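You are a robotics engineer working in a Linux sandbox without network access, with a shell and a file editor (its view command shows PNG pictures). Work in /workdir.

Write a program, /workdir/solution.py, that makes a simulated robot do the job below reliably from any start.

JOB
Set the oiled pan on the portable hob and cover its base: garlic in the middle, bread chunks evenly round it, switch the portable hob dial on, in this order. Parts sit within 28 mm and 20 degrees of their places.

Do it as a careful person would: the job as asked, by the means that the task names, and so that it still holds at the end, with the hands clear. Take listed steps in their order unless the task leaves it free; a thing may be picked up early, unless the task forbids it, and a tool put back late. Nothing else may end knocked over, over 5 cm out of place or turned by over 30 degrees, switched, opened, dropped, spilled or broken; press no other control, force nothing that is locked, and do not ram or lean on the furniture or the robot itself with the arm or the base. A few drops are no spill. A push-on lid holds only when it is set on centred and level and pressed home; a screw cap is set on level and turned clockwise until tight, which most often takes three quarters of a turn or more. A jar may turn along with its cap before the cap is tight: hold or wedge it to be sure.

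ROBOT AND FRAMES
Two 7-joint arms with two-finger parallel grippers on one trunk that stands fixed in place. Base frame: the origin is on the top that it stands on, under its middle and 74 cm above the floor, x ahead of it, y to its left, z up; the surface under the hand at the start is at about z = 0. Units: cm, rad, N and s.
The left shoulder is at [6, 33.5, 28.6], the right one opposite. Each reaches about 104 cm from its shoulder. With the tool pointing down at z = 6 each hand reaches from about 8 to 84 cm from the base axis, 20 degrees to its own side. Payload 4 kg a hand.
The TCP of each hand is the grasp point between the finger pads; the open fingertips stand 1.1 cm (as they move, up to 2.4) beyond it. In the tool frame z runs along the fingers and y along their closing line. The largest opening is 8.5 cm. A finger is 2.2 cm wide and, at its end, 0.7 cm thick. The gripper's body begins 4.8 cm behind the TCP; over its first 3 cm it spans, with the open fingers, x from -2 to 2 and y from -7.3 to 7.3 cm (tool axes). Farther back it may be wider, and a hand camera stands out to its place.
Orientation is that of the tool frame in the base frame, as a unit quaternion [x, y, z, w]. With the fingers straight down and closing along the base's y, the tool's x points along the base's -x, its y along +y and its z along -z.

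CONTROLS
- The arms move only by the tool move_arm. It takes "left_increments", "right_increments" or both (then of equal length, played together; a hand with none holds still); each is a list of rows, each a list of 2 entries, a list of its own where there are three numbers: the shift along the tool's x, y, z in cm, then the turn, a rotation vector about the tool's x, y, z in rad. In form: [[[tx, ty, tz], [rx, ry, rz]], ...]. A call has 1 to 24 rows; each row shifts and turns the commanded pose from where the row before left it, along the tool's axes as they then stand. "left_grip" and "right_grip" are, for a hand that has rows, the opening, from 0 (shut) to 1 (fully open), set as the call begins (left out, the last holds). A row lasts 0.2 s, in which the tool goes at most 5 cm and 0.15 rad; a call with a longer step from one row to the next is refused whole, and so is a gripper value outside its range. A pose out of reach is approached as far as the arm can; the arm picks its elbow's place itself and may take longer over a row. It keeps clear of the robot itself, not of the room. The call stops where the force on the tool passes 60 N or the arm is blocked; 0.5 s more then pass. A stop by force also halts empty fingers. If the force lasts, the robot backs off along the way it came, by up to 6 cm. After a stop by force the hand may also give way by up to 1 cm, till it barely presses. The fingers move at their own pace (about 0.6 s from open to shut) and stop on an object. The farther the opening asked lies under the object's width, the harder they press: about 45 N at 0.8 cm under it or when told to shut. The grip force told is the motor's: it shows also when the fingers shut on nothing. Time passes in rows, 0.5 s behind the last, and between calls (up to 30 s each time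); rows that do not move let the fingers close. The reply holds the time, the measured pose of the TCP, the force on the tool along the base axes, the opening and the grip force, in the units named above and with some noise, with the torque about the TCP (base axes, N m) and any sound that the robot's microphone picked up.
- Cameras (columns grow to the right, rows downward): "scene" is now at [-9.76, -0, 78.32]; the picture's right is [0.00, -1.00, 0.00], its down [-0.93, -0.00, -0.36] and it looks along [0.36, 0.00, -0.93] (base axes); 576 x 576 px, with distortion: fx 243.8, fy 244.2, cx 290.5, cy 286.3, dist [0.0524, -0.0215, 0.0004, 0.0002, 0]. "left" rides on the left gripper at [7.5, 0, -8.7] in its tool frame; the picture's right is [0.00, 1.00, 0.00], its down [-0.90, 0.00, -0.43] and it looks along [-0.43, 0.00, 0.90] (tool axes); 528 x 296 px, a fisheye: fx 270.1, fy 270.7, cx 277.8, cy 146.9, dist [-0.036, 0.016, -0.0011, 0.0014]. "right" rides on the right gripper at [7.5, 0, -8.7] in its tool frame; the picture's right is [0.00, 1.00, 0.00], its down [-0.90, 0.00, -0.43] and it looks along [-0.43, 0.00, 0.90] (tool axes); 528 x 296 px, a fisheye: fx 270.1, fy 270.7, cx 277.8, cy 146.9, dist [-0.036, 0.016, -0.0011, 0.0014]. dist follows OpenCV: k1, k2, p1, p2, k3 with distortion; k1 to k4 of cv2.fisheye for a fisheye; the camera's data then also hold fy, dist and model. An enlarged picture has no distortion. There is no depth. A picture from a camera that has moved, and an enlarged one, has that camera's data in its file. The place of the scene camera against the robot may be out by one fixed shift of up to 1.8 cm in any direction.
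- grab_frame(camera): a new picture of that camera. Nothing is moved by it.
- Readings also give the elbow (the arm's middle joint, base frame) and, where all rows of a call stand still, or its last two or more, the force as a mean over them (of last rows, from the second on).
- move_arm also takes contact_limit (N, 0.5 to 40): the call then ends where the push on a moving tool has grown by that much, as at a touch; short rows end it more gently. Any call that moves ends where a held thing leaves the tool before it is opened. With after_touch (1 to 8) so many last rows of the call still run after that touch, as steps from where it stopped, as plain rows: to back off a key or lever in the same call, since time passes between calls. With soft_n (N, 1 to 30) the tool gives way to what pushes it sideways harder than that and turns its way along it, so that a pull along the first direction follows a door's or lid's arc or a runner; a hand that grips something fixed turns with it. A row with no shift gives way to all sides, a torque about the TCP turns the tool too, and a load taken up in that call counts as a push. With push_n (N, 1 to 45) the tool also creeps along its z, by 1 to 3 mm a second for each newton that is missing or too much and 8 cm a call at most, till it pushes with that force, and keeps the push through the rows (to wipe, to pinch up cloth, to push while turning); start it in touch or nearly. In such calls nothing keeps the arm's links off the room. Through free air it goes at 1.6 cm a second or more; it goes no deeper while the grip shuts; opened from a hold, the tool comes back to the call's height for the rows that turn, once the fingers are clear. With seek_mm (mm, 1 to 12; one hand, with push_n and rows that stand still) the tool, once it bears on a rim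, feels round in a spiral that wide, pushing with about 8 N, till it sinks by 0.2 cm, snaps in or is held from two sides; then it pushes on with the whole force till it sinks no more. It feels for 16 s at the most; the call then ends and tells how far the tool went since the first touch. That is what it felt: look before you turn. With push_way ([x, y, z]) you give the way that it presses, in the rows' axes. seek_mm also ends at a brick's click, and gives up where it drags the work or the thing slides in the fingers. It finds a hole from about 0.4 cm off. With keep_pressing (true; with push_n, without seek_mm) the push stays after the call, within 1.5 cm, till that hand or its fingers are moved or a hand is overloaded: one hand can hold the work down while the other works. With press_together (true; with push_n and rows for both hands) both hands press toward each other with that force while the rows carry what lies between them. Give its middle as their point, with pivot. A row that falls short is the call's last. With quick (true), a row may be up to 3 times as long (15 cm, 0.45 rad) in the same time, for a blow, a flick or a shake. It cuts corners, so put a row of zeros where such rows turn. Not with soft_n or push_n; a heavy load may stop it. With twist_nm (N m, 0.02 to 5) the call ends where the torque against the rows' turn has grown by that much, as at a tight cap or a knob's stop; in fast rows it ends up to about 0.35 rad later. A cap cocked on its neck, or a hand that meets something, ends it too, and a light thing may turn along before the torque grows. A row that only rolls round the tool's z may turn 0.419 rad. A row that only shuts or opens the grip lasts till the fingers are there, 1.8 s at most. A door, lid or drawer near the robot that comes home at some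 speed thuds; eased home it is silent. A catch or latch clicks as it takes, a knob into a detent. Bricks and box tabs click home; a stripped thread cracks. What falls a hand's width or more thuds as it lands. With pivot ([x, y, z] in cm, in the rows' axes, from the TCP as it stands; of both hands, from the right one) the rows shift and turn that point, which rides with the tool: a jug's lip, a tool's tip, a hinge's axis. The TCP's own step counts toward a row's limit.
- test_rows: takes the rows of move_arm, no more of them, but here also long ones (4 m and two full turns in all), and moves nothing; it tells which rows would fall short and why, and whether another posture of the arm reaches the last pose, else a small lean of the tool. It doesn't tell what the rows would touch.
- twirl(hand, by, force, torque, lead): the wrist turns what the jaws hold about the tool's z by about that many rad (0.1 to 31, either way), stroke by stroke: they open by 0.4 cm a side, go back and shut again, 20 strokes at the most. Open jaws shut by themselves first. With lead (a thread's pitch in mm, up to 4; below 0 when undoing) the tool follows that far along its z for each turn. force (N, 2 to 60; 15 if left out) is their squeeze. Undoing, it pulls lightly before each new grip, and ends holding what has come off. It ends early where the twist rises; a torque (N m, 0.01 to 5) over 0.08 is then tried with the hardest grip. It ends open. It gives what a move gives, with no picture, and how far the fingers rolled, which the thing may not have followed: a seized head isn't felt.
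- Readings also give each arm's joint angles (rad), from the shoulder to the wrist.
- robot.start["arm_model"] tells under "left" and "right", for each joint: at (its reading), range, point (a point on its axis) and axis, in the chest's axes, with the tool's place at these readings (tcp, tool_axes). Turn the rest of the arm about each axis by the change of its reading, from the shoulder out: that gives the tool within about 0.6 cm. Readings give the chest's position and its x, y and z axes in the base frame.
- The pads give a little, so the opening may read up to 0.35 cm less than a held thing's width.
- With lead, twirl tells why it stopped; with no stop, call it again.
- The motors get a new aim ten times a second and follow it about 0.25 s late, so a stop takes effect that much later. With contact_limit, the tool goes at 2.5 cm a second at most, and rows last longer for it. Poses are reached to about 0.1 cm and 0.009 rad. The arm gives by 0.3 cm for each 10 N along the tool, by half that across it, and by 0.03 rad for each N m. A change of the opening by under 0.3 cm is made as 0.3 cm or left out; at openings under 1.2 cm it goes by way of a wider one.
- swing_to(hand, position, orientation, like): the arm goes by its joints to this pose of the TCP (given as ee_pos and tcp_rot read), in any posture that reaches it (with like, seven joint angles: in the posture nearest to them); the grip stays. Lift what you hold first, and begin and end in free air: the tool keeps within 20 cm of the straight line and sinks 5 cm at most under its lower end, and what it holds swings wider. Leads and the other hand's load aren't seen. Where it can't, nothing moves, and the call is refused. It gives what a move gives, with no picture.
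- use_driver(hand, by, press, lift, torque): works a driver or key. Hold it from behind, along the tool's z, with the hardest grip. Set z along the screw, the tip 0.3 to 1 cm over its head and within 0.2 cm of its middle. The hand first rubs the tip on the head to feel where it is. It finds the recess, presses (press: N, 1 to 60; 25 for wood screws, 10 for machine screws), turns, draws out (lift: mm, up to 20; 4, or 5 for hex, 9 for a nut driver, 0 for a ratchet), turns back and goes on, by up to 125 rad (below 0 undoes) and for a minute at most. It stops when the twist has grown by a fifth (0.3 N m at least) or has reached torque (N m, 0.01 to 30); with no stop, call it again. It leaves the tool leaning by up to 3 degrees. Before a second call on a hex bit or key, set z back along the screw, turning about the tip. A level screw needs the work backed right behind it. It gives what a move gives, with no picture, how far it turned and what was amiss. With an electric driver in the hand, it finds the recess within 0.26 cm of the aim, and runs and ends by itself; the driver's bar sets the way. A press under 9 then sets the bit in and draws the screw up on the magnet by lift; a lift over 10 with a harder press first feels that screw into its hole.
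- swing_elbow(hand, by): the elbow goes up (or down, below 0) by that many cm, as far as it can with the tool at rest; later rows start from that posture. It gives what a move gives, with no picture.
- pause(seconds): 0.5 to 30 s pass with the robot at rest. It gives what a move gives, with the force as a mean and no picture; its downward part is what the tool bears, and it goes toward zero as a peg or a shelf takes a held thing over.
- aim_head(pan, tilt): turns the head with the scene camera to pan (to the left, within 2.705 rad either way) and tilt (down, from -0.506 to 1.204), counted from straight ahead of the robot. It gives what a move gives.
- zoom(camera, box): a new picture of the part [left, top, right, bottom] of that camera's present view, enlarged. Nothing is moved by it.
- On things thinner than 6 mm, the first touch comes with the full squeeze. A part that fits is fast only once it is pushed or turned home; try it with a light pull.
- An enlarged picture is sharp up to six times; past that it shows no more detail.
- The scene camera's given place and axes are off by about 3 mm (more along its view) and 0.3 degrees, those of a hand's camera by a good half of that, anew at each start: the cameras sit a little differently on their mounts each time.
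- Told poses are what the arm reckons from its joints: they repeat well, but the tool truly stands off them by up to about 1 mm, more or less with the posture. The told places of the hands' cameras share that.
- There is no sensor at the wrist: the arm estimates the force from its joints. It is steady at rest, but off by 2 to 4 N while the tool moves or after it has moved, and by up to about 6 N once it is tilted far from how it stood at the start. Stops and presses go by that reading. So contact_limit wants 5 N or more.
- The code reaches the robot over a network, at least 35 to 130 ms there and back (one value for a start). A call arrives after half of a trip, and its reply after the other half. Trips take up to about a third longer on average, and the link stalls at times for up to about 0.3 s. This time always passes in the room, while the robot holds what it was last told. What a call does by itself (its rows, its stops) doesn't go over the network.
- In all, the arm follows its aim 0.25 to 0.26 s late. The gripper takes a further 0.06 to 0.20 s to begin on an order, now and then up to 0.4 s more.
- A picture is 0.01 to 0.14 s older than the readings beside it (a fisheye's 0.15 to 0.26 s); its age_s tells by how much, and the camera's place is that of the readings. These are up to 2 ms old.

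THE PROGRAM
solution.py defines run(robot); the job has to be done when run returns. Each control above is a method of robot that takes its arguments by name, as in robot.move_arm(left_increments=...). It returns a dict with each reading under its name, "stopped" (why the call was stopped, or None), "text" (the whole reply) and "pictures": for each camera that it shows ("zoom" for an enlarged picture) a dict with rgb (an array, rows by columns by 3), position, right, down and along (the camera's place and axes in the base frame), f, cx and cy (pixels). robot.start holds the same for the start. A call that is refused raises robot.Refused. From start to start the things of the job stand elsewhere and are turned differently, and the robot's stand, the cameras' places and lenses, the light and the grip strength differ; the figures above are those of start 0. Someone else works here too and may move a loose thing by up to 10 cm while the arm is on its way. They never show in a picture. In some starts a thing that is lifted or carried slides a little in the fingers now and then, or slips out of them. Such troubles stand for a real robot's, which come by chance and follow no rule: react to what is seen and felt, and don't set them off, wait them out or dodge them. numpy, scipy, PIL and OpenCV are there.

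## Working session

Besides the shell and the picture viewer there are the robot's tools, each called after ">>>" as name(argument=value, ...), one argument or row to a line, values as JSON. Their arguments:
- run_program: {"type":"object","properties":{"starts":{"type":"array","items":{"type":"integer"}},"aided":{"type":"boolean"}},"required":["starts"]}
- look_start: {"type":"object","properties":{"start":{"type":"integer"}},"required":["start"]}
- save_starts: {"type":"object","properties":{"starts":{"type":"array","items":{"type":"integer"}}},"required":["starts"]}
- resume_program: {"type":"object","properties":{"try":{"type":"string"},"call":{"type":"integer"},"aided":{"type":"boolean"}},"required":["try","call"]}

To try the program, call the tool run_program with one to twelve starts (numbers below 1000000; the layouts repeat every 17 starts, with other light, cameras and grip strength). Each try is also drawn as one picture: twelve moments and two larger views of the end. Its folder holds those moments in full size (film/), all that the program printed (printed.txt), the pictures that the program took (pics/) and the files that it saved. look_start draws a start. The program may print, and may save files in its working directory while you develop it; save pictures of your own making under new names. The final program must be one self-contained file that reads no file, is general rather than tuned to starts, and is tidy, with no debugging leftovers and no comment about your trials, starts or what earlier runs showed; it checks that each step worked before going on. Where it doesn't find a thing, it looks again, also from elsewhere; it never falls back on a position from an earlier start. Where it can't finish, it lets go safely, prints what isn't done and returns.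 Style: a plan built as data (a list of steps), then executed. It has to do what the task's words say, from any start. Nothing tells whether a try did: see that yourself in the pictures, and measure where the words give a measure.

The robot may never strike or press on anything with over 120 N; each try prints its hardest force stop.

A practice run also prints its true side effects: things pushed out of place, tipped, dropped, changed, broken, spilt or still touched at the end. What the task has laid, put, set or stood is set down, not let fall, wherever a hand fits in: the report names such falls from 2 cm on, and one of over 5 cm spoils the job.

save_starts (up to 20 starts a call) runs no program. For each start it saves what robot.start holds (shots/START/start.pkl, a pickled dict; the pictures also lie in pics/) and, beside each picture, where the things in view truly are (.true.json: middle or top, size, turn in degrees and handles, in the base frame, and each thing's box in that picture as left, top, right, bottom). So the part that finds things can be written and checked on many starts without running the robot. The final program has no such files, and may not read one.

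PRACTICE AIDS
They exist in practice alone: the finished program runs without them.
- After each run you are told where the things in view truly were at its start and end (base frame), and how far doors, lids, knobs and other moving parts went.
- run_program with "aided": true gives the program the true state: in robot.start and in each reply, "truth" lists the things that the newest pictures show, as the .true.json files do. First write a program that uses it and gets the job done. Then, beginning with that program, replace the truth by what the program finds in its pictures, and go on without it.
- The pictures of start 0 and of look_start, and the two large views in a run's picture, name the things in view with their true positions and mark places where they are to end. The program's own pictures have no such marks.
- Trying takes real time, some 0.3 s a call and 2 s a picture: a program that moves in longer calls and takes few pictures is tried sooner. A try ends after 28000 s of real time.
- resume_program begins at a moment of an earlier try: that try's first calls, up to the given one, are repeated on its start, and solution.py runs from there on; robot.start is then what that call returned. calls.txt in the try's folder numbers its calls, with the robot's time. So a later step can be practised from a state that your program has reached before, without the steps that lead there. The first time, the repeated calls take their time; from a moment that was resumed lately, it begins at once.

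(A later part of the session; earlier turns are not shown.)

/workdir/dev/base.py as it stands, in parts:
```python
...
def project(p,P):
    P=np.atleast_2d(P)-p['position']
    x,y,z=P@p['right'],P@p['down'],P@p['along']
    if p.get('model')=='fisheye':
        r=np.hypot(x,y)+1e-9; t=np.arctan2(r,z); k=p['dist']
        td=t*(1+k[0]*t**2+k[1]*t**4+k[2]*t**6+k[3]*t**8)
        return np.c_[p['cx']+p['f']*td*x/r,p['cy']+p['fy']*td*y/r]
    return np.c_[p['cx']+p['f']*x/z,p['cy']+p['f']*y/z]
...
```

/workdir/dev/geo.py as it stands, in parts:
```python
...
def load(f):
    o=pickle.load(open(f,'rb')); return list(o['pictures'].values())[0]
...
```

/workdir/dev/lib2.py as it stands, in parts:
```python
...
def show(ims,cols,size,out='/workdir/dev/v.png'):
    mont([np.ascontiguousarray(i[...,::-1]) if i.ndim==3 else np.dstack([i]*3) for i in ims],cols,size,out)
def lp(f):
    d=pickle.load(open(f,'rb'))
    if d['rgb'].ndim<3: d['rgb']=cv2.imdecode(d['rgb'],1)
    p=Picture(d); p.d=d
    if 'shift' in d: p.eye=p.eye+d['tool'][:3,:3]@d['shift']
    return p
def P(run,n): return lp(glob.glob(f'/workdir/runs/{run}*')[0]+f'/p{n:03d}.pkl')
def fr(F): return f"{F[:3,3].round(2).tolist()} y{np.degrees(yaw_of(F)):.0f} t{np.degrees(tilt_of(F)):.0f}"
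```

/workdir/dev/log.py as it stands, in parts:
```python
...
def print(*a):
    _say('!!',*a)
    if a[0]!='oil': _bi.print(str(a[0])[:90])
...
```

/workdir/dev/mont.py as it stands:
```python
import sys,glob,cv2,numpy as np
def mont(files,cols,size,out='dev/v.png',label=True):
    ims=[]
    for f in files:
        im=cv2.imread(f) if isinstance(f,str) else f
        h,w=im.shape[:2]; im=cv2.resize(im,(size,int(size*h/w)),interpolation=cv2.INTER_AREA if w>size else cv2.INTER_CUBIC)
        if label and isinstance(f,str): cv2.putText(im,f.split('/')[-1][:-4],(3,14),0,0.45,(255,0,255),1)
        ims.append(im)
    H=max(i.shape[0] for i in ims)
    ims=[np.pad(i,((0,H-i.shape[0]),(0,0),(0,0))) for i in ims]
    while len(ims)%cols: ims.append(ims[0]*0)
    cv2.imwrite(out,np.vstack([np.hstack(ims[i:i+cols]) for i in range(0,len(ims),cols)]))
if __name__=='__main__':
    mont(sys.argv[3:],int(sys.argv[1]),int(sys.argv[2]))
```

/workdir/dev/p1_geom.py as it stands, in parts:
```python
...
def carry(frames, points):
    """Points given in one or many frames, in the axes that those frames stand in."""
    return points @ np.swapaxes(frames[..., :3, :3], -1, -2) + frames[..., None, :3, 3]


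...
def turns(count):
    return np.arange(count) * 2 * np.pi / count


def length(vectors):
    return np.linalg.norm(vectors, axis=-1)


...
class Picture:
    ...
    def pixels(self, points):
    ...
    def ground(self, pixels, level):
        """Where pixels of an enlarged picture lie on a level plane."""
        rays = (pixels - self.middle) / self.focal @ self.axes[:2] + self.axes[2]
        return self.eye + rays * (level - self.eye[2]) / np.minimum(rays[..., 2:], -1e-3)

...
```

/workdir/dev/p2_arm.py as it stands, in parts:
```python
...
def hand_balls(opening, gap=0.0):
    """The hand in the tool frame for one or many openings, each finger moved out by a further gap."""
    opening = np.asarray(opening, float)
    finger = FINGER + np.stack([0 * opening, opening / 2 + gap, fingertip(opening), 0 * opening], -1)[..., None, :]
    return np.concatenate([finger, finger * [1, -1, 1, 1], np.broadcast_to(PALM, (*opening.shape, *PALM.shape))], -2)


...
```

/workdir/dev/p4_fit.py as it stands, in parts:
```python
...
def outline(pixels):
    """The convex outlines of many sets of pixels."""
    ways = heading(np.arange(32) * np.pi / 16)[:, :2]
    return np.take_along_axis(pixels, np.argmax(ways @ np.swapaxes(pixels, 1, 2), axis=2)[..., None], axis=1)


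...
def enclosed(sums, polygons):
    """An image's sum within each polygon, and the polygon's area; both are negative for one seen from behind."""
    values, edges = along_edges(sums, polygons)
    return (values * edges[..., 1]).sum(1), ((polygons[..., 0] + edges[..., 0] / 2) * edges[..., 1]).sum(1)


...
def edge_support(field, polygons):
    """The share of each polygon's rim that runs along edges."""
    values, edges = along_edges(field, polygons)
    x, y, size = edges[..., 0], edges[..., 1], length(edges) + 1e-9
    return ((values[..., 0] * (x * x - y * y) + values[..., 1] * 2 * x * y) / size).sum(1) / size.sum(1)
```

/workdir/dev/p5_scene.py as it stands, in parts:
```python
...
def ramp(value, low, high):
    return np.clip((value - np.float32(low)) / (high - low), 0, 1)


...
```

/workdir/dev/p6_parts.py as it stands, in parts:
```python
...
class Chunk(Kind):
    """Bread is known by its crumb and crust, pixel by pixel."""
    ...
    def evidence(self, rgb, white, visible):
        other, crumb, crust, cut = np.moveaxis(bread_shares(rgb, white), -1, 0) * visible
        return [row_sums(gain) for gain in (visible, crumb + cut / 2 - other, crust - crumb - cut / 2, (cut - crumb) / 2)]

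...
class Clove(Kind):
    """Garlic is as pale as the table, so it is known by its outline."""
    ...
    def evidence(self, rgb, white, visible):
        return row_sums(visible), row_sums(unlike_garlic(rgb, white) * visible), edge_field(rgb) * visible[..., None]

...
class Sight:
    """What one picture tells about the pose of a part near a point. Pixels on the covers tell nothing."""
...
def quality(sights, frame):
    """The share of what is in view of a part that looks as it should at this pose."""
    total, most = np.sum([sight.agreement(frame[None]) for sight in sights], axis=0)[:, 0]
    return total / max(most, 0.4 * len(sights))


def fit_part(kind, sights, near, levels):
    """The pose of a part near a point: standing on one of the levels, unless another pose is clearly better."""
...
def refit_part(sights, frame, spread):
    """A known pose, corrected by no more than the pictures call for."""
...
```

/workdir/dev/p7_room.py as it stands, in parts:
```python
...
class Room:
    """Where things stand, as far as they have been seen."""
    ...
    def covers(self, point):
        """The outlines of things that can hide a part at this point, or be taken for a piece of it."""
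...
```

```bash
cd /workdir && cat dev/lib2.py dev/t9.py dev/ed.py; cat dev/train.py dev/gen.py; ls runs/018_start3 | grep -v "^p[0-9]"
```

```text
import pickle,glob,sys,os
src=''.join(open(f'/workdir/dev/{n}.py').read() for n in 'head p0_sizes p3_shapes p1_geom p2_arm p4_fit p5_scene p6_parts p7_room p8_job'.split())
exec(src)
sys.path.insert(0,'/workdir/dev')
from mont import mont
def show(ims,cols,size,out='/workdir/dev/v.png'):
    mont([np.ascontiguousarray(i[...,::-1]) if i.ndim==3 else np.dstack([i]*3) for i in ims],cols,size,out)
def lp(f):
    d=pickle.load(open(f,'rb'))
    if d['rgb'].ndim<3: d['rgb']=cv2.imdecode(d['rgb'],1)
    p=Picture(d); p.d=d
    if 'shift' in d: p.eye=p.eye+d['tool'][:3,:3]@d['shift']
    return p
def P(run,n): return lp(glob.glob(f'/workdir/runs/{run}*')[0]+f'/p{n:03d}.pkl')
def fr(F): return f"{F[:3,3].round(2).tolist()} y{np.degrees(yaw_of(F)):.0f} t{np.degrees(tilt_of(F)):.0f}"
__name__='x'
exec(open('/workdir/dev/sim.py').read()); from builtins import print as pr
def setup(s):
    world(s); c=Cook(Fake(s)); c.get_ready(); r=c.room; r.hob,r.board,r.leaflet=W['hob'],W['board'],W['leaflet']; r.parts=[Part(p.kind,p.frame) for p in W['parts']]; c.park(c.right); return c,r
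def sub(f,old,new):
    f='/workdir/dev/'+f+'.py'; s=open(f).read(); assert s.count(old)==1,(f,old,s.count(old)); open(f,'w').write(s.replace(old,new))
def cut(f,a,b,new):
    f='/workdir/dev/'+f+'.py'; s=open(f).read(); i=s.index(a); j=s.index(b,i) if b else len(s); open(f,'w').write(s[:i]+new+s[j:])
exec(open('dev/lib.py').read()); exec(open('dev/p4_fit.py').read())
from scipy.spatial import ConvexHull
from scipy.optimize import minimize
def scaled(p,P,res=0.05):
    p=copy(p); k=length(P-p.eye)/res/p.focal[0]; h,w=p.rgb.shape[:2]; size=(round(w*k),round(h*k)); k=np.divide(size,(w,h))
    p.rgb=cv2.resize(p.rgb,size,interpolation=cv2.INTER_AREA); p.focal=p.focal*k; p.middle=(p.middle+.5)*k-.5; return p
def poly(shape,px,hull=False):
    m=np.zeros(shape[:2],np.uint8); px=(px*16).astype(np.int32)
    cv2.fillPoly(m,[cv2.convexHull(px) if hull else px],1,shift=4); return m
def hob_mask(p,s):
    g=p.ground(np.dstack(np.meshgrid(np.arange(p.rgb.shape[1]),np.arange(p.rgb.shape[0]))),5.2)-hob_of(s)
    return (np.abs(g[...,0]+2.5)<15)&(np.abs(g[...,1])<13)
def area(px): return (px[:,0]*np.roll(px[:,1],-1)-px[:,1]*np.roll(px[:,0],-1)).sum()/2
def labels(p,s,O,M,i,res):
    k=lambda r:cv2.getStructuringElement(cv2.MORPH_ELLIPSE,(2*max(1,round(r/res))+1,)*2)
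    sil=poly(p.rgb.shape,p.pixels(carry(O,M['hull'])),True); lab=np.full(sil.shape,-1)
    lab[cv2.dilate(sil,k(M.get('slack',.12)))==0]=0; inner=cv2.erode(sil,k(M.get('slack',.12)))>0; lab[inner]=1
    for c,n in ((2,'crust'),(3,'base')):
        if n not in M: continue
        px=p.pixels(carry(O,M[n])); m=poly(sil.shape,px)
        if area(px)>-0.6/res**2: lab[(cv2.dilate(m,k(.15))>0)&inner]=-1
        if area(px)>0.8/res**2: lab[cv2.erode(m,k(.08))>0]=c
    for j,t in enumerate(truth(s) if s is not None else []):
        if j!=i and t['name']=='bread chunk':
            m=np.zeros_like(sil); c=p.pixels(np.array(t['centre']))
            if np.abs(c).max()<2000: cv2.circle(m,tuple(c.astype(int).tolist()),int(3.1/res),1,-1); lab[m>0]=-1
    if s is not None: lab[hob_mask(p,s)&(lab!=0)]=-1
    return lab
def augment(rgb,rs):
    x=rgb.astype(np.float32)*np.exp(rs.normal(0,.1))
    if rs.rand()<.5: x=blurred(x,rs.uniform(.3,.7))
    x=x+rs.normal(0,rs.uniform(0,2.5),x.shape[:2])[...,None]+rs.normal(0,rs.uniform(0,1.2),x.shape)
    return np.clip(x,0,255).astype(np.uint8)
def train(X,Y,H=16,steps=12000,seed=0,init=None):
    rs=np.random.RandomState(seed); mu,sd=X.mean(0),X.std(0); Z=((X-mu)/sd).astype(np.float32)
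    W=[rs.normal(0,.5,(8,H)).astype(np.float32),rs.normal(0,.3,H).astype(np.float32),rs.normal(0,.2,(H,3)).astype(np.float32)]
    m=[w*0 for w in W]; v=[w*0 for w in W]
    for it in range(steps):
        b=rs.randint(len(Z),size=1024); x=Z[b]; h=np.maximum(x@W[0]+W[1],0); o=np.c_[np.zeros(len(b),np.float32),h@W[2]]
        P=np.exp(o-o.max(1,keepdims=True)); P/=P.sum(1,keepdims=True); py=P[np.arange(len(b)),Y[b]].copy(); P[np.arange(len(b)),Y[b]]-=1
        d=P[:,1:]*(py[:,None]**.3)/len(b); dh=(d@W[2].T)*(h>0); g=[x.T@dh+2e-5*W[0],dh.sum(0),h.T@d+2e-5*W[2]]
        lr=.02*(1-it/steps)+1e-4
        for j in range(3): m[j]=.9*m[j]+.1*g[j]; v[j]=.999*v[j]+.001*g[j]**2; W[j]=W[j]-lr*m[j]/(np.sqrt(v[j]/(1-.999**(it+1)))+1e-8)
    pr=np.c_[np.zeros(len(Z)),np.maximum(Z@W[0]+W[1],0)@W[2]].argmax(1)
    print('confusion',[[round(float((pr[Y==a]==b).mean()),3) for b in range(4)] for a in np.unique(Y)],np.bincount(Y))
    return np.c_[(W[0]/sd[:,None]).T,W[1]-(mu/sd)@W[0],W[2]].astype(np.float32).round(2)
def dataset(items,M,rs,reps=3,per=(900,450,300,450)):
    X=[];Y=[]
    for it in items:
        for r in range(reps):
            res=rs.uniform(.042,.06) if r<reps-1 else rs.uniform(.06,.09); p=scaled(it['pic'],it['O'][:3,3],res); p.middle=p.middle+it['shift']/res
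            lab=labels(p,it['s'],it['O'],M,it['i'],res); F=traits(augment(p.rgb,rs),it['white']+rs.normal(0,1,3)*[.012,.02,.05])
            near=cv2.dilate((lab>0).astype(np.uint8),np.ones((int(1.6/res),)*2))>0
            for c,sel,n in ((0,lab==0,per[0]//2),(0,(lab==0)&near,per[0]//2),(1,lab==1,per[1]),(2,lab==2,per[2]),(3,lab==3,per[3])):
                x=F[sel]
                if len(x)>20: X.append(x[rs.randint(len(x),size=n)]); Y.append(np.full(n,c))
    return np.vstack(X),np.concatenate(Y)
def prepare(it,res=.05):
    p=scaled(it['pic'],it['O'][:3,3],res); S=bread_shares(p.rgb,it['white'])
    if it['s'] is not None: S[hob_mask(p,it['s'])]=.25
    it['p']=p; it['S']=S; it['sums']=[row_sums(x*res**2) for x in (S[...,1]+.5*S[...,3]-S[...,0],S[...,2]-S[...,1]-.5*S[...,3],.5*S[...,3]-.5*S[...,1])]
def value(it,hull,crust,base,shift):
    px=lambda x:it['p'].pixels(x)+np.reshape(shift,(-1,1,2))/.05
    v,a=enclosed(it['sums'][0],outline(px(hull)))
    for sums,x in zip(it['sums'][1:],(crust,base)):
        if x is not None: w,b=enclosed(sums,px(x)); v=v+w*(b>0)
    return v,a*.05**2
def draw(it,M):
    im=it['p'].rgb.copy(); S=it['S']; cl=(S[...,1:2]*[0,200,0]+S[...,2:3]*[255,60,0]+S[...,3:4]*[80,80,255]).astype(np.uint8)
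    px=lambda x:(it['p'].pixels(carry(it['O'],x))+it['shift']/.05)
    for x in (im,cl):
        cv2.polylines(x,[(outline(px(M['hull'])[None])[0]*16).astype(np.int32)],True,(255,0,255),1,shift=4)
        for n in ('crust','base'):
            if n in M and area(px(M[n]))>0: cv2.polylines(x,[(px(M[n])*16).astype(np.int32)],True,(0,255,255),1,shift=4)
    c=px(np.zeros((1,3)))[0].astype(int); cut=lambda x:cv2.getRectSubPix(x,(140,140),tuple(map(float,c)))
    return cut(im),cut(cl)
def fib(n):
    k=np.arange(n)+.5; z=1-2*k/n; return np.c_[np.sqrt(1-z*z)[:,None]*heading(k*2.399963)[:,:2],z]

def refine_model(items,M,iters=60):
    names=[n for n in ('hull','crust','base') if n in M]; m={n:0*M[n] for n in names}
    for k in range(iters):
        grad={n:0*M[n] for n in names}
        for it in items:
            for n in names:
                N=M[n].size; d=np.eye(N).reshape(N,-1,3)*.04; X=carry(it['O'],np.concatenate([M[n]+d,M[n]-d])); px=it['p'].pixels(X)+it['shift']/.05
                v,a=enclosed(it['sums'][('hull','crust','base').index(n)],outline(px) if n=='hull' else px)
                if a.mean()>100: grad[n]+=it.get('w',1)*((v[:N]-v[N:])/.08).reshape(-1,3)
        for n in names:
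            g=grad[n]/len(items); m[n]=.7*m[n]+g; M[n]=M[n]+np.clip(m[n]*(.25 if n=='hull' else .08),-.04,.04)*(1-.8*k/iters)
        M['hull']=np.clip(M['hull'],[-2.35,-1.9,-1.5],[2.35,1.9,1.5])
        if 'base' in M: M['base'][:,2]=-1.5
def reshift(items,M,r=.5):
    g=np.stack(np.meshgrid(*[np.arange(-r,r+.01,.025)]*2),-1).reshape(-1,2)
    for it in items:
        c=lambda n:carry(it['O'],M[n])[None] if n in M else None
        v,a=value(it,c('hull'),c('crust'),c('base'),g); it['shift']=g[v.argmax()]; it['q']=(v/a)[v.argmax()]
    print('q',np.percentile([it['q'] for it in items],[5,25,50,95]).round(3),np.std([it['shift'] for it in items],0).round(2),np.mean([it['shift'] for it in items],0).round(2))
def save(name,M,net,items): pickle.dump((M,net,[{k:it[k] for k in ('pic','s','i','O','shift','white','w') if k in it} for it in items]),open(name,'wb'))
import pickle,sys,numpy as np,textwrap
exec(open('dev/lib.py').read())
from scipy.spatial import ConvexHull
M,net,_=pickle.load(open(sys.argv[1],'rb')); T=pickle.load(open('dev/clove.pkl','rb'))
def num(x): s=f'{x:.2f}'.rstrip('0').rstrip('.'); return '0' if s in('-0','') else s
def table(name,A,per):
    rows=['['+', '.join(num(x) for x in r)+']' for r in A]
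    return f'{name} = np.array([\n'+',\n'.join('    '+', '.join(rows[i:i+per]) for i in range(0,len(rows),per))+'])\n'
def thin(P,tol):
    P=list(P)
    while True:
        off=[np.linalg.norm(np.cross(P[i]-P[i-1],P[(i+1)%len(P)]-P[i-1]))/np.linalg.norm(P[(i+1)%len(P)]-P[i-1]) for i in range(len(P))]
        if min(off)>tol: return np.array(P)
        P.pop(int(np.argmin(off)))
H=M['hull'][ConvexHull(M['hull']).vertices]
s='\n# A bread chunk in its own frame: the corners of its hull, and the rims of its crust and of its cut underside.\n'
s+=table('CHUNK_HULL',H[np.argsort(H[:,2])],5)+table('CHUNK_CRUST',thin(M['crust'],.07),5)+table('CHUNK_CUT',thin(M['base'],.1),5)
s+='\n# The garlic clove as oval sections (x, y, z, half width, half height) from root to tip, and its flat underside.\n'
s+=table('CLOVE_SECTIONS',T,3)+'CLOVE_FLAT = -0.85\n'
s+='\n# How bread looks. Each row is a unit that weighs the eight traits of a pixel, adds a bias and, where the sum is\n# positive, votes for crumb, crust and cut face.\n'
s+=table('BREAD_NET',net,1)
open('dev/p3_shapes.py','w').write(s)
calls.txt
film
film.png
log.txt
pics
printed.txt
solution.py
```

```bash
cd /workdir && rm -f dev/v.png && cat > /tmp/a.py <<'E'
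exec(open('/workdir/dev/lib2.py').read())
ims=[]
for n in (21,22,23,24,26,27,28,29):
    p=P('018_start3',n); print(n,p.d['who'][-3:],p.rgb.shape,p.eye.round(1)); ims.append(p.rgb)
show(ims,4,330)
E
OMP_NUM_THREADS=1 python /tmp/a.py
```

```text
21 ['examine', 'look_closely', 'zoom'] (528, 528, 3) [22.6 -1.3 26.3]
22 ['examine', 'look_closely', 'zoom'] (528, 528, 3) [35.8 -6.2 22. ]
23 ['examine', 'look_closely', 'zoom'] (528, 528, 3) [ 25.2 -15.   22.1]
24 ['examine', 'look_closely', 'zoom'] (528, 528, 3) [ 12.1 -10.2  22. ]
26 ['examine', 'look_closely', 'zoom'] (528, 528, 3) [22.7 -1.6 26.2]
27 ['examine', 'look_closely', 'zoom'] (528, 528, 3) [ 12.1 -10.1  22. ]
28 ['examine', 'look_closely', 'zoom'] (528, 528, 3) [33.2 -9.7 22.4]
29 ['examine', 'look_closely', 'zoom'] (528, 528, 3) [42.2 -1.4 17. ]
```

View /workdir/dev/v.png

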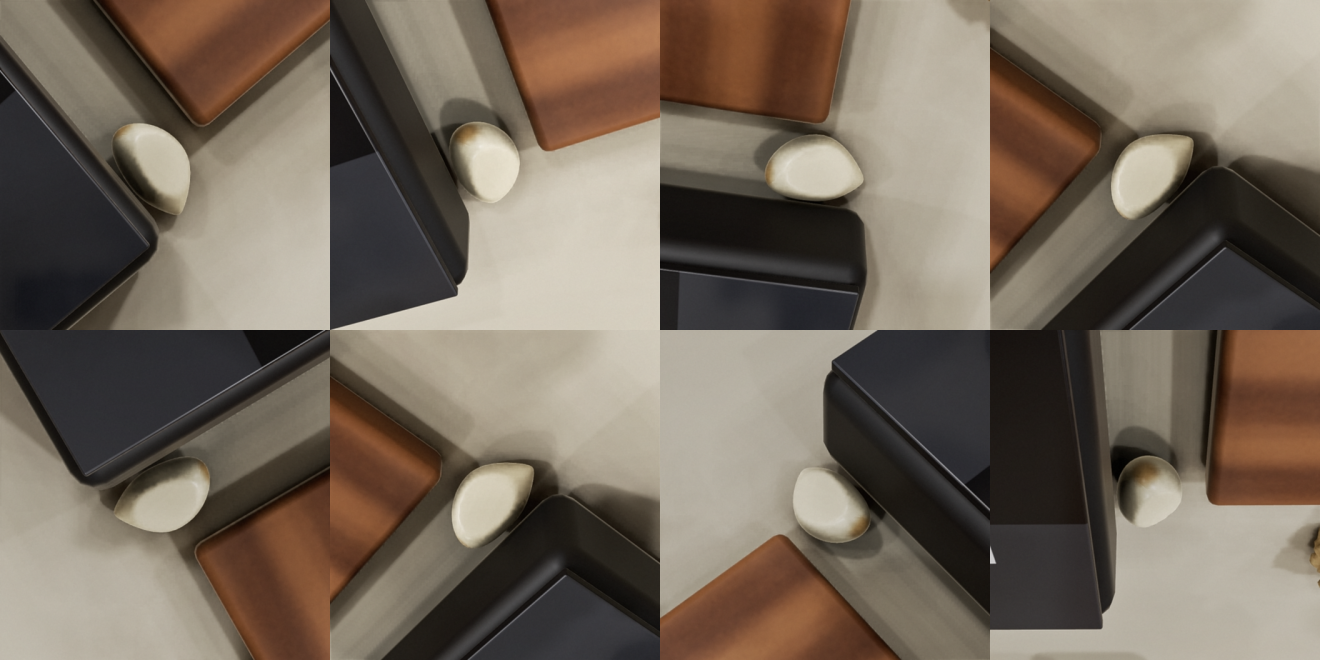

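```bash
cd /workdir && cat > dev/g1.py <<'E'
exec(open('/workdir/dev/lib2.py').read())
K=Clove(); K.grips=None
def groups(runs):
    out=[]
    for d in runs:
        cur=[]
        for f in sorted(glob.glob(d+'/p*.pkl')):
            raw=pickle.load(open(f,'rb'))
            if 'examine' in raw['who'] and raw.get('truth'):
                p=lp(f); c=p.ground(np.array(p.rgb.shape[1::-1])/2,0)
                g=[t for t in raw['truth'] if t['name']=='garlic clove']
                if g and length(p.pixels(np.array(g[0]['centre']))-np.array(p.rgb.shape[1::-1])/2)<50:
                    p.n=int(f[-7:-4]); p.t=g[0]
                    if cur and (p.n!=cur[-1].n+1 or len(cur)==4): out.append((d,cur)); cur=[]
                    cur.append(p)
        if cur: out.append((d,cur))
    return out
if __name__=='__main__':
    G=groups(sorted(glob.glob('/workdir/runs/01[4-8]_*')))
    pickle.dump([(d,[p.n for p in c]) for d,c in G],open('/tmp/gg.pkl','wb'))
    for d,c in G: print(d[-11:],[p.n for p in c],c[0].t['centre'],c[0].t['yaw'],c[0].t['tilt'])
E
OMP_NUM_THREADS=1 python dev/g1.py
```

```text
/014_start1 [20, 21] [44.0, -13.5, 2.5] -6.0 0
/014_start1 [45, 46] [44.1, -13.5, 2.5] -5.0 0
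/015_start1 [20, 21] [44.0, -13.5, 2.5] -6.0 0
/017_start0 [21, 22] [43.6, -16.4, 0.9] -55.0 0
/017_start0 [26, 27] [34.5, 3.8, 6.6] -49.0 0
/017_start2 [21, 22] [33.0, -24.1, 2.5] -78.0 0
/018_start0 [21, 22] [43.6, -16.4, 0.9] -55.0 0
/018_start0 [26, 27] [34.7, 3.6, 6.6] -62.0 0
018_start10 [21, 22] [28.1, -39.7, 2.5] -85.0 0
018_start12 [21, 22] [42.7, -21.4, 2.5] 32.0 0
018_start15 [21, 22] [28.8, -36.9, 0.9] -81.0 0
/018_start3 [21, 22, 23, 24] [23.1, -1.2, 0.8] 176.0 151
/018_start3 [26, 27, 28, 29] [23.1, -1.2, 0.8] 176.0 151
/018_start3 [30, 31, 32, 33] [23.1, -1.2, 0.8] 176.0 151
/018_start3 [50, 51] [32.7, -1.2, 0.9] 140.0 0
/018_start3 [66, 67] [32.7, -1.2, 0.9] 140.0 0
/018_start3 [69, 70] [32.7, -1.2, 0.9] 140.0 0
/018_start3 [85, 86] [32.7, -1.2, 0.9] 140.0 0
/018_start3 [101, 102] [32.7, -1.2, 0.9] 140.0 0
/018_start3 [118, 119] [32.7, -1.2, 0.9] 140.0 0
/018_start3 [121, 122] [32.7, -1.2, 0.9] 140.0 0
/018_start8 [21, 22] [21.6, -24.3, 0.9] 50.0 0
/018_start8 [25, 26] [39.6, -45.0, 0.9] -98.0 0
```

```bash
cd /workdir && rm -f dev/v.png && cat > dev/g2.py <<'E'
exec(open('/workdir/dev/lib2.py').read())
import time
K=Clove()
G=pickle.load(open('/tmp/gg.pkl','rb'))
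t=-turns(16); FACE=np.c_[-0.2+1.1*np.cos(t),0.04+0.72*np.sin(t),0*t+CLOVE_FLAT]
WF=[0.0,0.25]
def agreement(self,evidence,project,pixel):
    rim=outline(project(self.corners))
    (seen,area),(unlike,_)=(enclosed(sums,rim) for sums in evidence[:2])
    face=project(FACE); shown=ramp(enclosed(evidence[0],face)[1]/area,0.1,0.25)
    return edge_support(evidence[2],rim)-unlike/area+WF[0]*shown*(edge_support(evidence[2],face)-WF[1]),seen/area
Clove.agreement=agreement
def sights_of(d,ns):
    ps=[lp(f'{d}/p{n:03d}.pkl') for n in ns]; T=[t for t in ps[0].d['truth'] if t['name']=='garlic clove'][0]
    near=np.array(T['centre']); room=Room([]); room.hob=ps[0].d['hob']; room.pan=ps[0].d['pan']
    return [Sight(K,p,p.d['white'],near,room.covers(near)) for p in ps],near,T
def draw(s,F):
    im=cv2.resize(s.picture.rgb,None,fx=3,fy=3,interpolation=cv2.INTER_CUBIC); px=lambda x:((s.picture.pixels(carry(F,x))+.5)*3-.5)
    cv2.polylines(im,[outline(px(K.corners)[None])[0].astype(np.int32)],True,(255,0,255),1)
    f=px(FACE)
    if enclosed(s.evidence[0],f[None]/3)[1][0]>0: cv2.polylines(im,[f.astype(np.int32)],True,(0,150,255),1)
    c=px(np.zeros((1,3)))[0]; return cv2.getRectSubPix(im,(260,260),tuple(map(float,c)))
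if __name__=='__main__':
  ims=[]
  for d,ns in G:
    if len(ns)<4: continue
    S,near,T=sights_of(d,ns)
    for w in (0,0.5):
        WF[0]=w; F=fit_part(K,S,near,[0.0]); print(ns,w,fr(F),F[:3,2].round(2),round(quality(S,F),2))
    ims+=[draw(s,F) for s in S]
  show(ims,4,260)
E
OMP_NUM_THREADS=1 python dev/g2.py
```

```text
[21, 22, 23, 24] 0 [23.01, -1.22, 0.97] y173 t125 [ 0.27  0.77 -0.58] 0.91
[21, 22, 23, 24] 0.5 [23.24, -1.4, 1.08] y-6 t86 [-0.14 -0.99  0.07] 0.93
[26, 27, 28, 29] 0 [23.16, -1.39, 1.06] y-9 t85 [-0.2  -0.98  0.09] 0.79
[26, 27, 28, 29] 0.5 [23.15, -1.39, 1.03] y-9 t86 [-0.18 -0.98  0.07] 0.8
[30, 31, 32, 33] 0 [23.21, -1.37, 1.0] y-6 t92 [-0.09 -1.   -0.03] 0.79
[30, 31, 32, 33] 0.5 [23.18, -1.38, 0.97] y-7 t92 [-0.11 -0.99 -0.03] 0.8
```

View /workdir/dev/v.png

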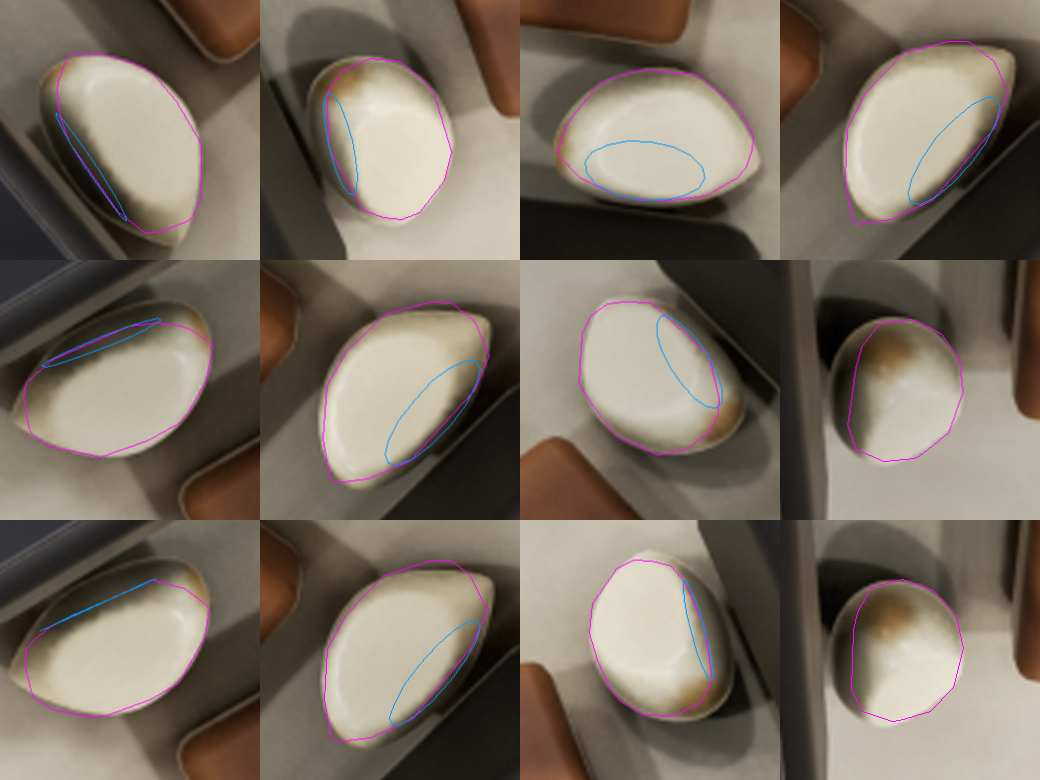

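```bash
cd /workdir
cat > dev/h1.py <<'E'
exec(open('/workdir/dev/lib2.py').read())
K={k.name:k for k in (Clove(),Chunk())}
for d in sorted(glob.glob('/workdir/runs/01[578]_*')+glob.glob('/workdir/runs/02[2-4]_*')):
    out=[]
    for f in sorted(glob.glob(d+'/p*.pkl')):
        raw=pickle.load(open(f,'rb'))
        if 'look_in_hand' in raw['who'] and raw['held']:
            p=lp(f); k=K[raw['held'][0]]; F=raw['tool']@inv(raw['held'][1]); near=F[:3,3]
            fingers=[carry(raw['tool'],hand_balls(raw['opening'])[i*len(FINGER):(i+1)*len(FINGER),:3]) for i in (0,1)]
            S=[Sight(k,p,raw['white'],near,fingers)]; G=refit_part(S,F,[.2]*3+[.1]*3)
            T=[length(near-t['centre']) for t in raw['truth'] or [] if t['name']==k.name]
            out.append(f"{k.name[0]}{quality(S,F):.2f}/{quality(S,G):.2f}"+('' if T and min(T)<1.5 else 'X'))
    print(d[-11:],' '.join(out))
E
OMP_NUM_THREADS=1 python dev/h1.py; grep -n "not where\|!!" runs/018_start12/log.txt | cut -c1-150 | tail -22
```

```text
/015_start1 g0.27/0.78 b0.83/0.93 b0.84/0.87 b0.73/0.80 b0.86/0.90 b0.86/0.88 b0.77/0.90 b0.83/0.95 b0.75/0.86 b0.71/0.83 b0.88/0.99 b0.84/0.92
/017_start0 g0.18/0.69 g0.47/0.74 b0.78/0.85 b0.76/0.90 b0.80/0.87 b0.73/0.80
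017_start10 
017_start15 
/017_start2 g0.40/0.69 b0.74/0.87 b0.73/0.85 b0.79/0.87 b0.90/0.95 b0.70/0.98 b0.70/0.85 b0.83/0.86 b0.75/0.93 b0.85/0.90 b0.78/0.82 b0.78/0.91
/017_start3 
/017_start8 
/018_start0 g0.27/0.79 g0.55/0.73 b0.78/0.82 b0.80/0.85 b0.69/0.80 b0.89/0.91 b0.78/0.88 b0.83/0.84 b0.82/0.92 b0.84/0.91 b0.13/0.86 b0.65/0.88 b0.69/0.92 b0.70/0.78
018_start10 g0.37/0.63 b0.84/0.84 b0.69/0.84 b0.73/0.81 b0.77/0.82 b0.85/0.87 b0.67/0.77 b-0.99/-0.96X b0.80/0.89 b0.85/0.93 b0.69/0.79 b0.78/0.88 b0.82/0.98 b0.87/0.94
018_start12 g0.60/0.73 b0.72/0.88 b0.81/0.82 b0.65/0.79 b0.64/0.75 b0.82/0.86 b0.75/0.77 b0.59/0.85 b0.76/0.82
018_start15 g0.36/0.59 b0.67/0.74 b0.75/0.80 b0.70/0.79 b0.72/0.81 b0.65/0.79 b0.85/0.96 b0.68/0.88 b0.58/0.74 b0.43/0.60 b0.67/0.85
/018_start3 g0.02/0.37X
/018_start8 g0.21/0.57 g0.30/0.76 b0.84/0.89 b0.73/0.86 b0.60/0.75 b0.83/0.90 b0.76/0.86 b0.76/0.82 b0.66/0.91 b0.77/0.88 b0.81/0.91 b0.43/0.57 b0.51/0.63 b0.65/1.01 b0.72/0.87
022_start15 b0.75/0.84 b-0.61/-0.34X b0.70/0.74 b0.77/0.93 b0.56/0.89 b0.79/0.92 b0.73/0.91 b0.73/0.85 b0.65/0.86 b0.77/0.86 b0.76/0.93 b0.69/0.76 b0.81/0.98 b0.80/0.87 b0.47/0.68 b0.71/0.85 b0.28/0.45 b0.51/0.84 b0.59/0.75 b0.79/0.91 b0.73/0.84 b0.74/1.02 b0.73/0.80
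023_start15 
024_start15 
4:[62] !!     g[42.6, -21.4, 2.4]y31 | b[48.4, -2.9, 2.2]y-178 t72 | b[44.2, -15.4, 3.1]y90 | b[28.5, -21.2, 3.0]y84 | b[36.8, -7.9, 3.1]y-6 | b[30.2,
6:[107] !! oil 0.7 [0.32 0.08]
7:[110] !! oil 0.62 [ 0.24 -0.32]
34:[356] !! lay a bread chunk in place 4: the fingers found no bread chunk
37:[391] !!     g[38.8, 13.8, 6.6]y-90 | b[44.2, -15.4, 3.1]y90 | b[44.4, 13.8, 7.2]y2 | b[33.7, 14.0, 7.2]y-173 | b[31.4, -7.3, 3.0]y-10 | b[30.2, -2
66:[662] !! lay a bread chunk in place 8: the right arm ended 2.4 cm and 0.00 rad short (stopped in row 3 (right hand): the held thing left the tool; 
69:[696] !!     g[38.8, 13.8, 6.6]y-90 | b[34.4, 9.5, 7.2]y-137 | b[44.4, 13.8, 7.2]y2 | b[33.7, 14.0, 7.2]y176 | b[38.7, 8.8, 7.2]y-89 | b[38.9, 18.7
70:[729] !! lay a bread chunk in place 8: a bread chunk is not where it was seen
73:[762] !!     g[38.8, 13.8, 6.6]y-90 | b[34.4, 9.5, 7.2]y-137 | b[44.4, 13.8, 7.2]y2 | b[38.9, 18.7, 7.2]y88 | b[38.7, 8.8, 7.2]y-89 | b[33.7, 14.0,
74:[784] !! lay a bread chunk in place 8: a bread chunk is not where it was seen
77:[812] !!     g[38.8, 13.8, 6.6]y-90 | b[34.4, 9.5, 7.2]y-137 | b[38.7, 8.8, 7.2]y-89 | b[38.9, 18.7, 7.2]y88 | b[33.7, 14.0, 7.2]y176 | b[44.4, 13.
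78:[832] !! lay a bread chunk in place 8: a bread chunk is not where it was seen
81:[861] !!     g[38.8, 13.8, 6.6]y-90 | b[33.7, 14.0, 7.2]y176 | b[34.4, 9.5, 7.2]y-137 | b[38.9, 18.7, 7.2]y88 | b[38.7, 8.8, 7.2]y-89 | b[44.4, 13.
82:[893] !! lay a bread chunk in place 8: a bread chunk is not where it was seen
85:[930] !!     g[38.8, 13.8, 6.6]y-90 | b[33.7, 14.0, 7.2]y176 | b[34.4, 9.5, 7.2]y-137 | b[38.7, 8.8, 7.2]y-89 | b[44.4, 13.8, 7.2]y2 | b[38.9, 18.7
86:[958] !! lay a bread chunk in place 8: a bread chunk is not where it was seen
87:[971] !! Not done: lay a bread chunk in place 8; check the pan's base; switch the hob on; draw the hands back
```

```bash
cd /workdir && grep -n -B7 -A9 "F0.1 " runs/018_start0/log.txt | cut -c1-210; grep -n "!!" runs/018_start0/log.txt | cut -c1-170 | head -20; cat runs/018_start0/printed.txt | head -5; ls runs/018_start0 | grep -v "^p[0-9]"
```

```text
4:[61] !!     g[43.9, -16.5, 0.8]y-54 | b[37.9, -25.0, 3.2]y93 | b[40.8, -34.9, 3.2]y-165 | b[15.8, -27.1, 1.5]y81 | b[13.5, -18.7, 1.5]y-19 | b[27.5, -11.8, 2.6]y179 t48
6:[101] !! oil 0.82 [0.08 0.24]
7:[103] !! oil 0.71 [0.08 0.24]
56:[569] !! lay a bread chunk in place 6: the right arm ended 10.1 cm and 0.67 rad short (stopped in row 23 (right hand): the held thing left the tool; the commanded pose
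59:[600] !!     g[35.0, 3.4, 6.6]y-90 | b[40.7, 3.2, 7.2]y-3 | b[39.7, 7.6, 7.2]y41 | b[10.4, -27.2, 1.3]y79 t170 | b[35.3, 9.0, 7.2]y91 | b[29.8, 3.6, 7.2]y-180 | b[27.5
64:[644] !! lay a bread chunk in place 6: the right arm ended 21.1 cm and 0.91 rad short (stopped in row 18 (right hand): the held thing left the tool; the commanded pose
67:[674] !!     g[35.0, 3.4, 6.6]y-90 | b[10.4, -27.2, 1.3]y79 t170 | b[40.7, 3.2, 7.2]y-3 | b[35.3, 9.0, 7.2]y91 | b[39.7, 7.6, 7.2]y41 | b[35.1, -2.1, 7.2]y-89 | b[29.8
83:[851] !! lay a bread chunk in place 7: a bread chunk is not where it was seen
86:[879] !!     g[35.0, 3.4, 6.6]y-90 | b[10.4, -27.2, 1.3]y79 t170 | b[35.3, 9.0, 7.2]y91 | b[40.7, 3.2, 7.2]y-3 | b[39.7, 7.6, 7.2]y41 | b[29.8, 3.6, 7.2]y-180 | b[30.7
90:[929] !! lay a bread chunk in place 7: the right arm ended 4.4 cm and 0.00 rad short (stopped in row 2 (right hand): the held thing left the tool; the commanded pose i
94:[971] !!     g[35.0, 3.4, 6.6]y-90 | b[10.4, -27.2, 1.3]y79 t170 | b[40.7, 3.2, 7.2]y-3 | b[35.3, 9.0, 7.2]y91 | b[29.8, 3.6, 7.2]y-180 | b[39.7, 7.6, 7.2]y41 | b[30.7
107:[1086] !! lay a bread chunk in place 8: the fingers cannot get at a bread chunk
110:[1122] !!     g[35.0, 3.4, 6.6]y-90 | b[10.3, -27.3, 1.0]y91 t162 | b[29.8, 3.6, 7.2]y-180 | b[35.3, 9.0, 7.2]y91 | b[40.7, 3.2, 7.2]y-3 | b[39.7, 7.6, 7.2]y41 | b[30
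112:[1135] !! lay a bread chunk in place 8: the fingers cannot get at a bread chunk
115:[1173] !!     g[35.0, 3.4, 6.6]y-90 | b[10.2, -27.3, 1.0]y82 t163 | b[35.3, 9.0, 7.2]y91 | b[40.7, 3.2, 7.2]y-3 | b[29.8, 3.6, 7.2]y-180 | b[39.7, 7.6, 7.2]y41 | b[30
117:[1188] !! lay a bread chunk in place 8: the fingers cannot get at a bread chunk
120:[1226] !!     g[35.0, 3.4, 6.6]y-90 | b[10.2, -27.3, 1.0]y82 t163 | b[40.7, 3.2, 7.2]y-3 | b[35.3, 9.0, 7.2]y91 | b[39.7, 7.6, 7.2]y41 | b[29.8, 3.6, 7.2]y-180 | b[30
122:[1240] !! lay a bread chunk in place 8: the fingers cannot get at a bread chunk
125:[1279] !!     g[35.0, 3.4, 6.6]y-90 | b[10.2, -27.3, 1.0]y82 t164 | b[40.7, 3.2, 7.2]y-3 | b[35.3, 9.0, 7.2]y91 | b[29.8, 3.6, 7.2]y-180 | b[39.7, 7.6, 7.2]y41 | b[30
127:[1294] !! lay a bread chunk in place 8: the fingers cannot get at a bread chunk
   
lay a bread chunk in place 6: the right arm ended 10.1 cm and 0.67 rad short (stopped in r
   
lay a bread chunk in place 6: the right arm ended 21.1 cm and 0.91 rad short (stopped in r
   
calls.txt
film
film.png
log.txt
pics
printed.txt
solution.py
```

```bash
cd /workdir && sed -n '52,106p' runs/018_start0/log.txt | cut -c1-190 | grep -v "measure_pan\|survey\|!!     g"; grep -B4 -A6 "F0.1" runs/018_start10/log.txt | cut -c1-190
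```

```text
[541] examine [13.57, -18.66, 1.4] y-24 t0 q0.89 TRUE [13.4, -18.8, 1.5] y-22.0 t0 
[555] glance True [13.58, -18.5, 1.4] y-18 t0 q0.91 p64 TRUE [13.4, -18.8, 1.5] y-22.0 t0 
[564] pick cost 2.8 w4.37 gap 0.7 slant 30 3.95>4.03/1.0 3.64>3.72/2.3 goal [36.5, -22.5, 3.1] y140 t0 call 250 
[569] STOP move_arm stopped in row 23 (right hand): the held thing left the tool; the commanded pose is now the measured one
[569] !! lay a bread chunk in place 6: the right arm ended 10.1 cm and 0.67 rad short (stopped in row 23 (right hand): the held thing left the tool; the commanded pose is now the measured on
[624] examine [22.8, -34.8, 3.04] y-20 t0 q0.93 TRUE [22.6, -34.9, 3.1] y-23.0 t0 
[633] glance True [22.73, -34.9, 3.04] y-22 t0 q0.93 p81 TRUE [22.6, -34.9, 3.1] y-23.0 t0 
[640] pick cost 3.7 w3.67 gap 0.7 slant 15 3.25>3.32/2.1 goal [30.72, 8.07, 7.2] y135 t0 call 289 
[644] STOP move_arm stopped in row 18 (right hand): the held thing left the tool; the commanded pose is now the measured one
[644] !! lay a bread chunk in place 6: the right arm ended 21.1 cm and 0.91 rad short (stopped in row 18 (right hand): the held thing left the tool; the commanded pose is now the measured on
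[700] examine [27.54, -11.79, 2.29] y-178 t42 q0.88 TRUE [27.3, -11.7, 2.3] y-178.0 t43 
[719] glance True [27.54, -11.82, 2.29] y-177 t42 q0.89 p100 TRUE [27.3, -11.7, 2.3] y-178.0 t43 
[726] pick cost 5.8 w4.69 gap 0.7 slant 18 4.27>4.28/1.8 goal [36.5, -45.0, 1.95] y144 t16 call 332 
[730] in hand F1.3 p101 [36.53, -45.04, 6.95] y144 t16 TRUE [36.6, -44.8, 7.0] y140.0 t19
[744] examine [36.46, -45.5, 1.48] y142 t0 q0.93 TRUE [36.3, -45.3, 1.5] y137.0 t0 
[753] glance True [36.43, -45.48, 1.48] y137 t0 q1.01 p104 TRUE [36.3, -45.3, 1.5] y137.0 t0 
[761] pick cost 2.4 w3.67 gap 0.7 slant 0 3.25>3.36/2.1 goal [30.55, 7.89, 7.2] y135 t0 call 351 
[768] in hand F1.9 p105 [30.51, 7.91, 11.99] y135 t0 TRUE [30.3, 8.0, 11.9] y132.0 t1
[775] glance True [30.7, 7.88, 7.2] y128 t0 q0.99 p106 TRUE [30.4, 8.0, 7.2] y131.0 t0 
[795] examine [31.55, -19.5, 3.23] y93 t81 q0.80 TRUE [31.3, -19.4, 3.4] y90.0 t83 
[811] glance True [31.7, -19.61, 3.23] y91 t81 q0.81 p111 TRUE [31.3, -19.4, 3.4] y90.0 t83 
[816] STOP move_arm stopped in row 3 (right hand): the held thing left the tool; the commanded pose is now the measured one
[825] pick cost 5.3 w4.09 gap 0.7 slant 36 3.05>3.0/0.4 2.74>2.73/0.4 2.43>2.48/1.7 goal [36.5, -22.5, 3.86] y149 t24 call 383 
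[830] in hand F1.9 p112 [36.5, -22.42, 8.9] y149 t24 TRUE [36.7, -22.0, 8.6] y147.0 t61
[834] STOP move_arm stopped in row 9 (right hand): the force on the tool changed by as much as was asked; the commanded pose now lies on the row's line, as far along as the tool got
[851] !! lay a bread chunk in place 7: a bread chunk is not where it was seen
[904] examine [38.02, -18.25, 3.15] y66 t95 q0.86 TRUE [37.8, -18.2, 3.1] y66.0 t101 
[922] glance True [38.01, -18.25, 3.15] y66 t95 q0.88 p135 TRUE [37.8, -18.2, 3.1] y66.0 t101 
[929] STOP move_arm stopped in row 2 (right hand): the held thing left the tool; the commanded pose is now the measured one
[929] !! lay a bread chunk in place 7: the right arm ended 4.4 cm and 0.00 rad short (stopped in row 2 (right hand): the held thing left the tool; the commanded pose is now the measured one)
[930] in hand F1.2 p136 [38.08, -18.26, 8.18] y67 t95 TRUE [37.9, -18.0, 7.6] y64.0 t102
[991] examine [37.83, -18.3, 3.15] y65 t95 q0.84 TRUE [37.6, -18.3, 3.1] y62.0 t101 
[1007] glance True [37.77, -18.28, 3.15] y65 t95 q0.87 p155 TRUE [37.6, -18.3, 3.1] y62.0 t101 
[1014] STOP move_arm stopped in row 2 (right hand): the held thing left the tool; the commanded pose is now the measured one
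[1018] pick cost 6.6 w5.10 gap 0.7 slant 36 4.68>4.77/0.0 4.37>4.37/0.7 4.06>4.12/2.4 goal [36.5, -22.5, 3.79] y-168 t24 call 491 
[1027] in hand F2.0 p156 [36.51, -22.5, 8.78] y-168 t24 TRUE [36.4, -22.5, 8.7] y-179.0 t30
[1043] examine [37.22, -24.22, 3.09] y178 t0 q0.93 TRUE [36.9, -24.1, 3.1] y180.0 t0 
[1053] glance True [37.17, -24.21, 3.09] y178 t0 q1.00 p159 TRUE [36.9, -24.1, 3.1] y180.0 t0 
[1059] STOP move_arm stopped in row 3 (right hand): the held thing left the tool; the commanded pose is now the measured one
[1062] pick cost 2.3 w3.67 gap 0.7 slant 0 3.25>3.28/0.1 2.94>3.0/3.4 goal [30.55, -1.09, 7.2] y-135 t0 call 511 
[1066] in hand F3.9 p160 [30.52, -1.1, 12.12] y-135 t0 TRUE [30.1, -1.1, 12.1] y-131.0 t0
[1073] glance True [30.67, -1.07, 7.2] y-137 t0 q0.90 p161 TRUE [30.2, -1.1, 7.2] y-131.0 t0 
[1086] examine [10.23, -27.25, 1.03] y81 t162 q0.94 TRUE [10.1, -27.2, 1.2] y82.0 t165 
[554] examine [28.69, -18.93, 3.09] y-146 t0 q0.91 TRUE [28.6, -18.8, 3.1] y-148.0 t0 
[570] glance True [28.7, -18.95, 3.09] y-151 t0 q1.02 p75 TRUE [28.6, -18.8, 3.1] y-148.0 t0 
[578] STOP move_arm stopped in row 6 (right hand): the held thing left the tool; the commanded pose is now the measured one
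[578] pick cost 3.8 w4.95 gap 0.7 slant 15 4.53>4.56/0.5 4.22>4.17/4.8 goal [41.0, -37.5, 3.1] y175 t0 call 271 
[581] in hand F0.1 p76 [40.98, -37.57, 8.07] y175 t0 TRUE [46.6, -16.6, 1.5] y166.0 t101
[581] !! lay a bread chunk in place 7: the bread chunk has slipped
[594] measure_pan [39.76, -1.72, 5.2] y120 t0 TRUE [36.4, 3.8, 8.5] y-150.0 t0 
[614] survey (8s) shift [-0.06  0.19 -0.02] hob [39.2, -1.4, 5.2] y0 t0 board [36.5, -30.35, 1.6] y0 t0 leaflet [52.8, -30.75, 0.0] y0 t27 call 300
[614] !!     g[39.9, -1.6, 6.6]y-87 | b[45.4, -1.7, 7.2]y4 | b[39.8, 3.8, 7.2]y83 | b[44.2, 2.5, 7.2]y47 | b[34.8, -1.6, 7.2]y-177 | b[39.8, -7.2, 7.2]y-90 | b[35.5, 2.5, 7.2]y131 | b[46.7, 
[638] examine [37.9, -0.51, 7.23] y-49 t0 q0.73 TRUE [34.8, -1.6, 7.2] y177.0 t0 
[662] glance False [37.9, -0.51, 7.23] y-49 t0 q0.74 p93 TRUE [34.8, -1.6, 7.2] y177.0 t0 
```

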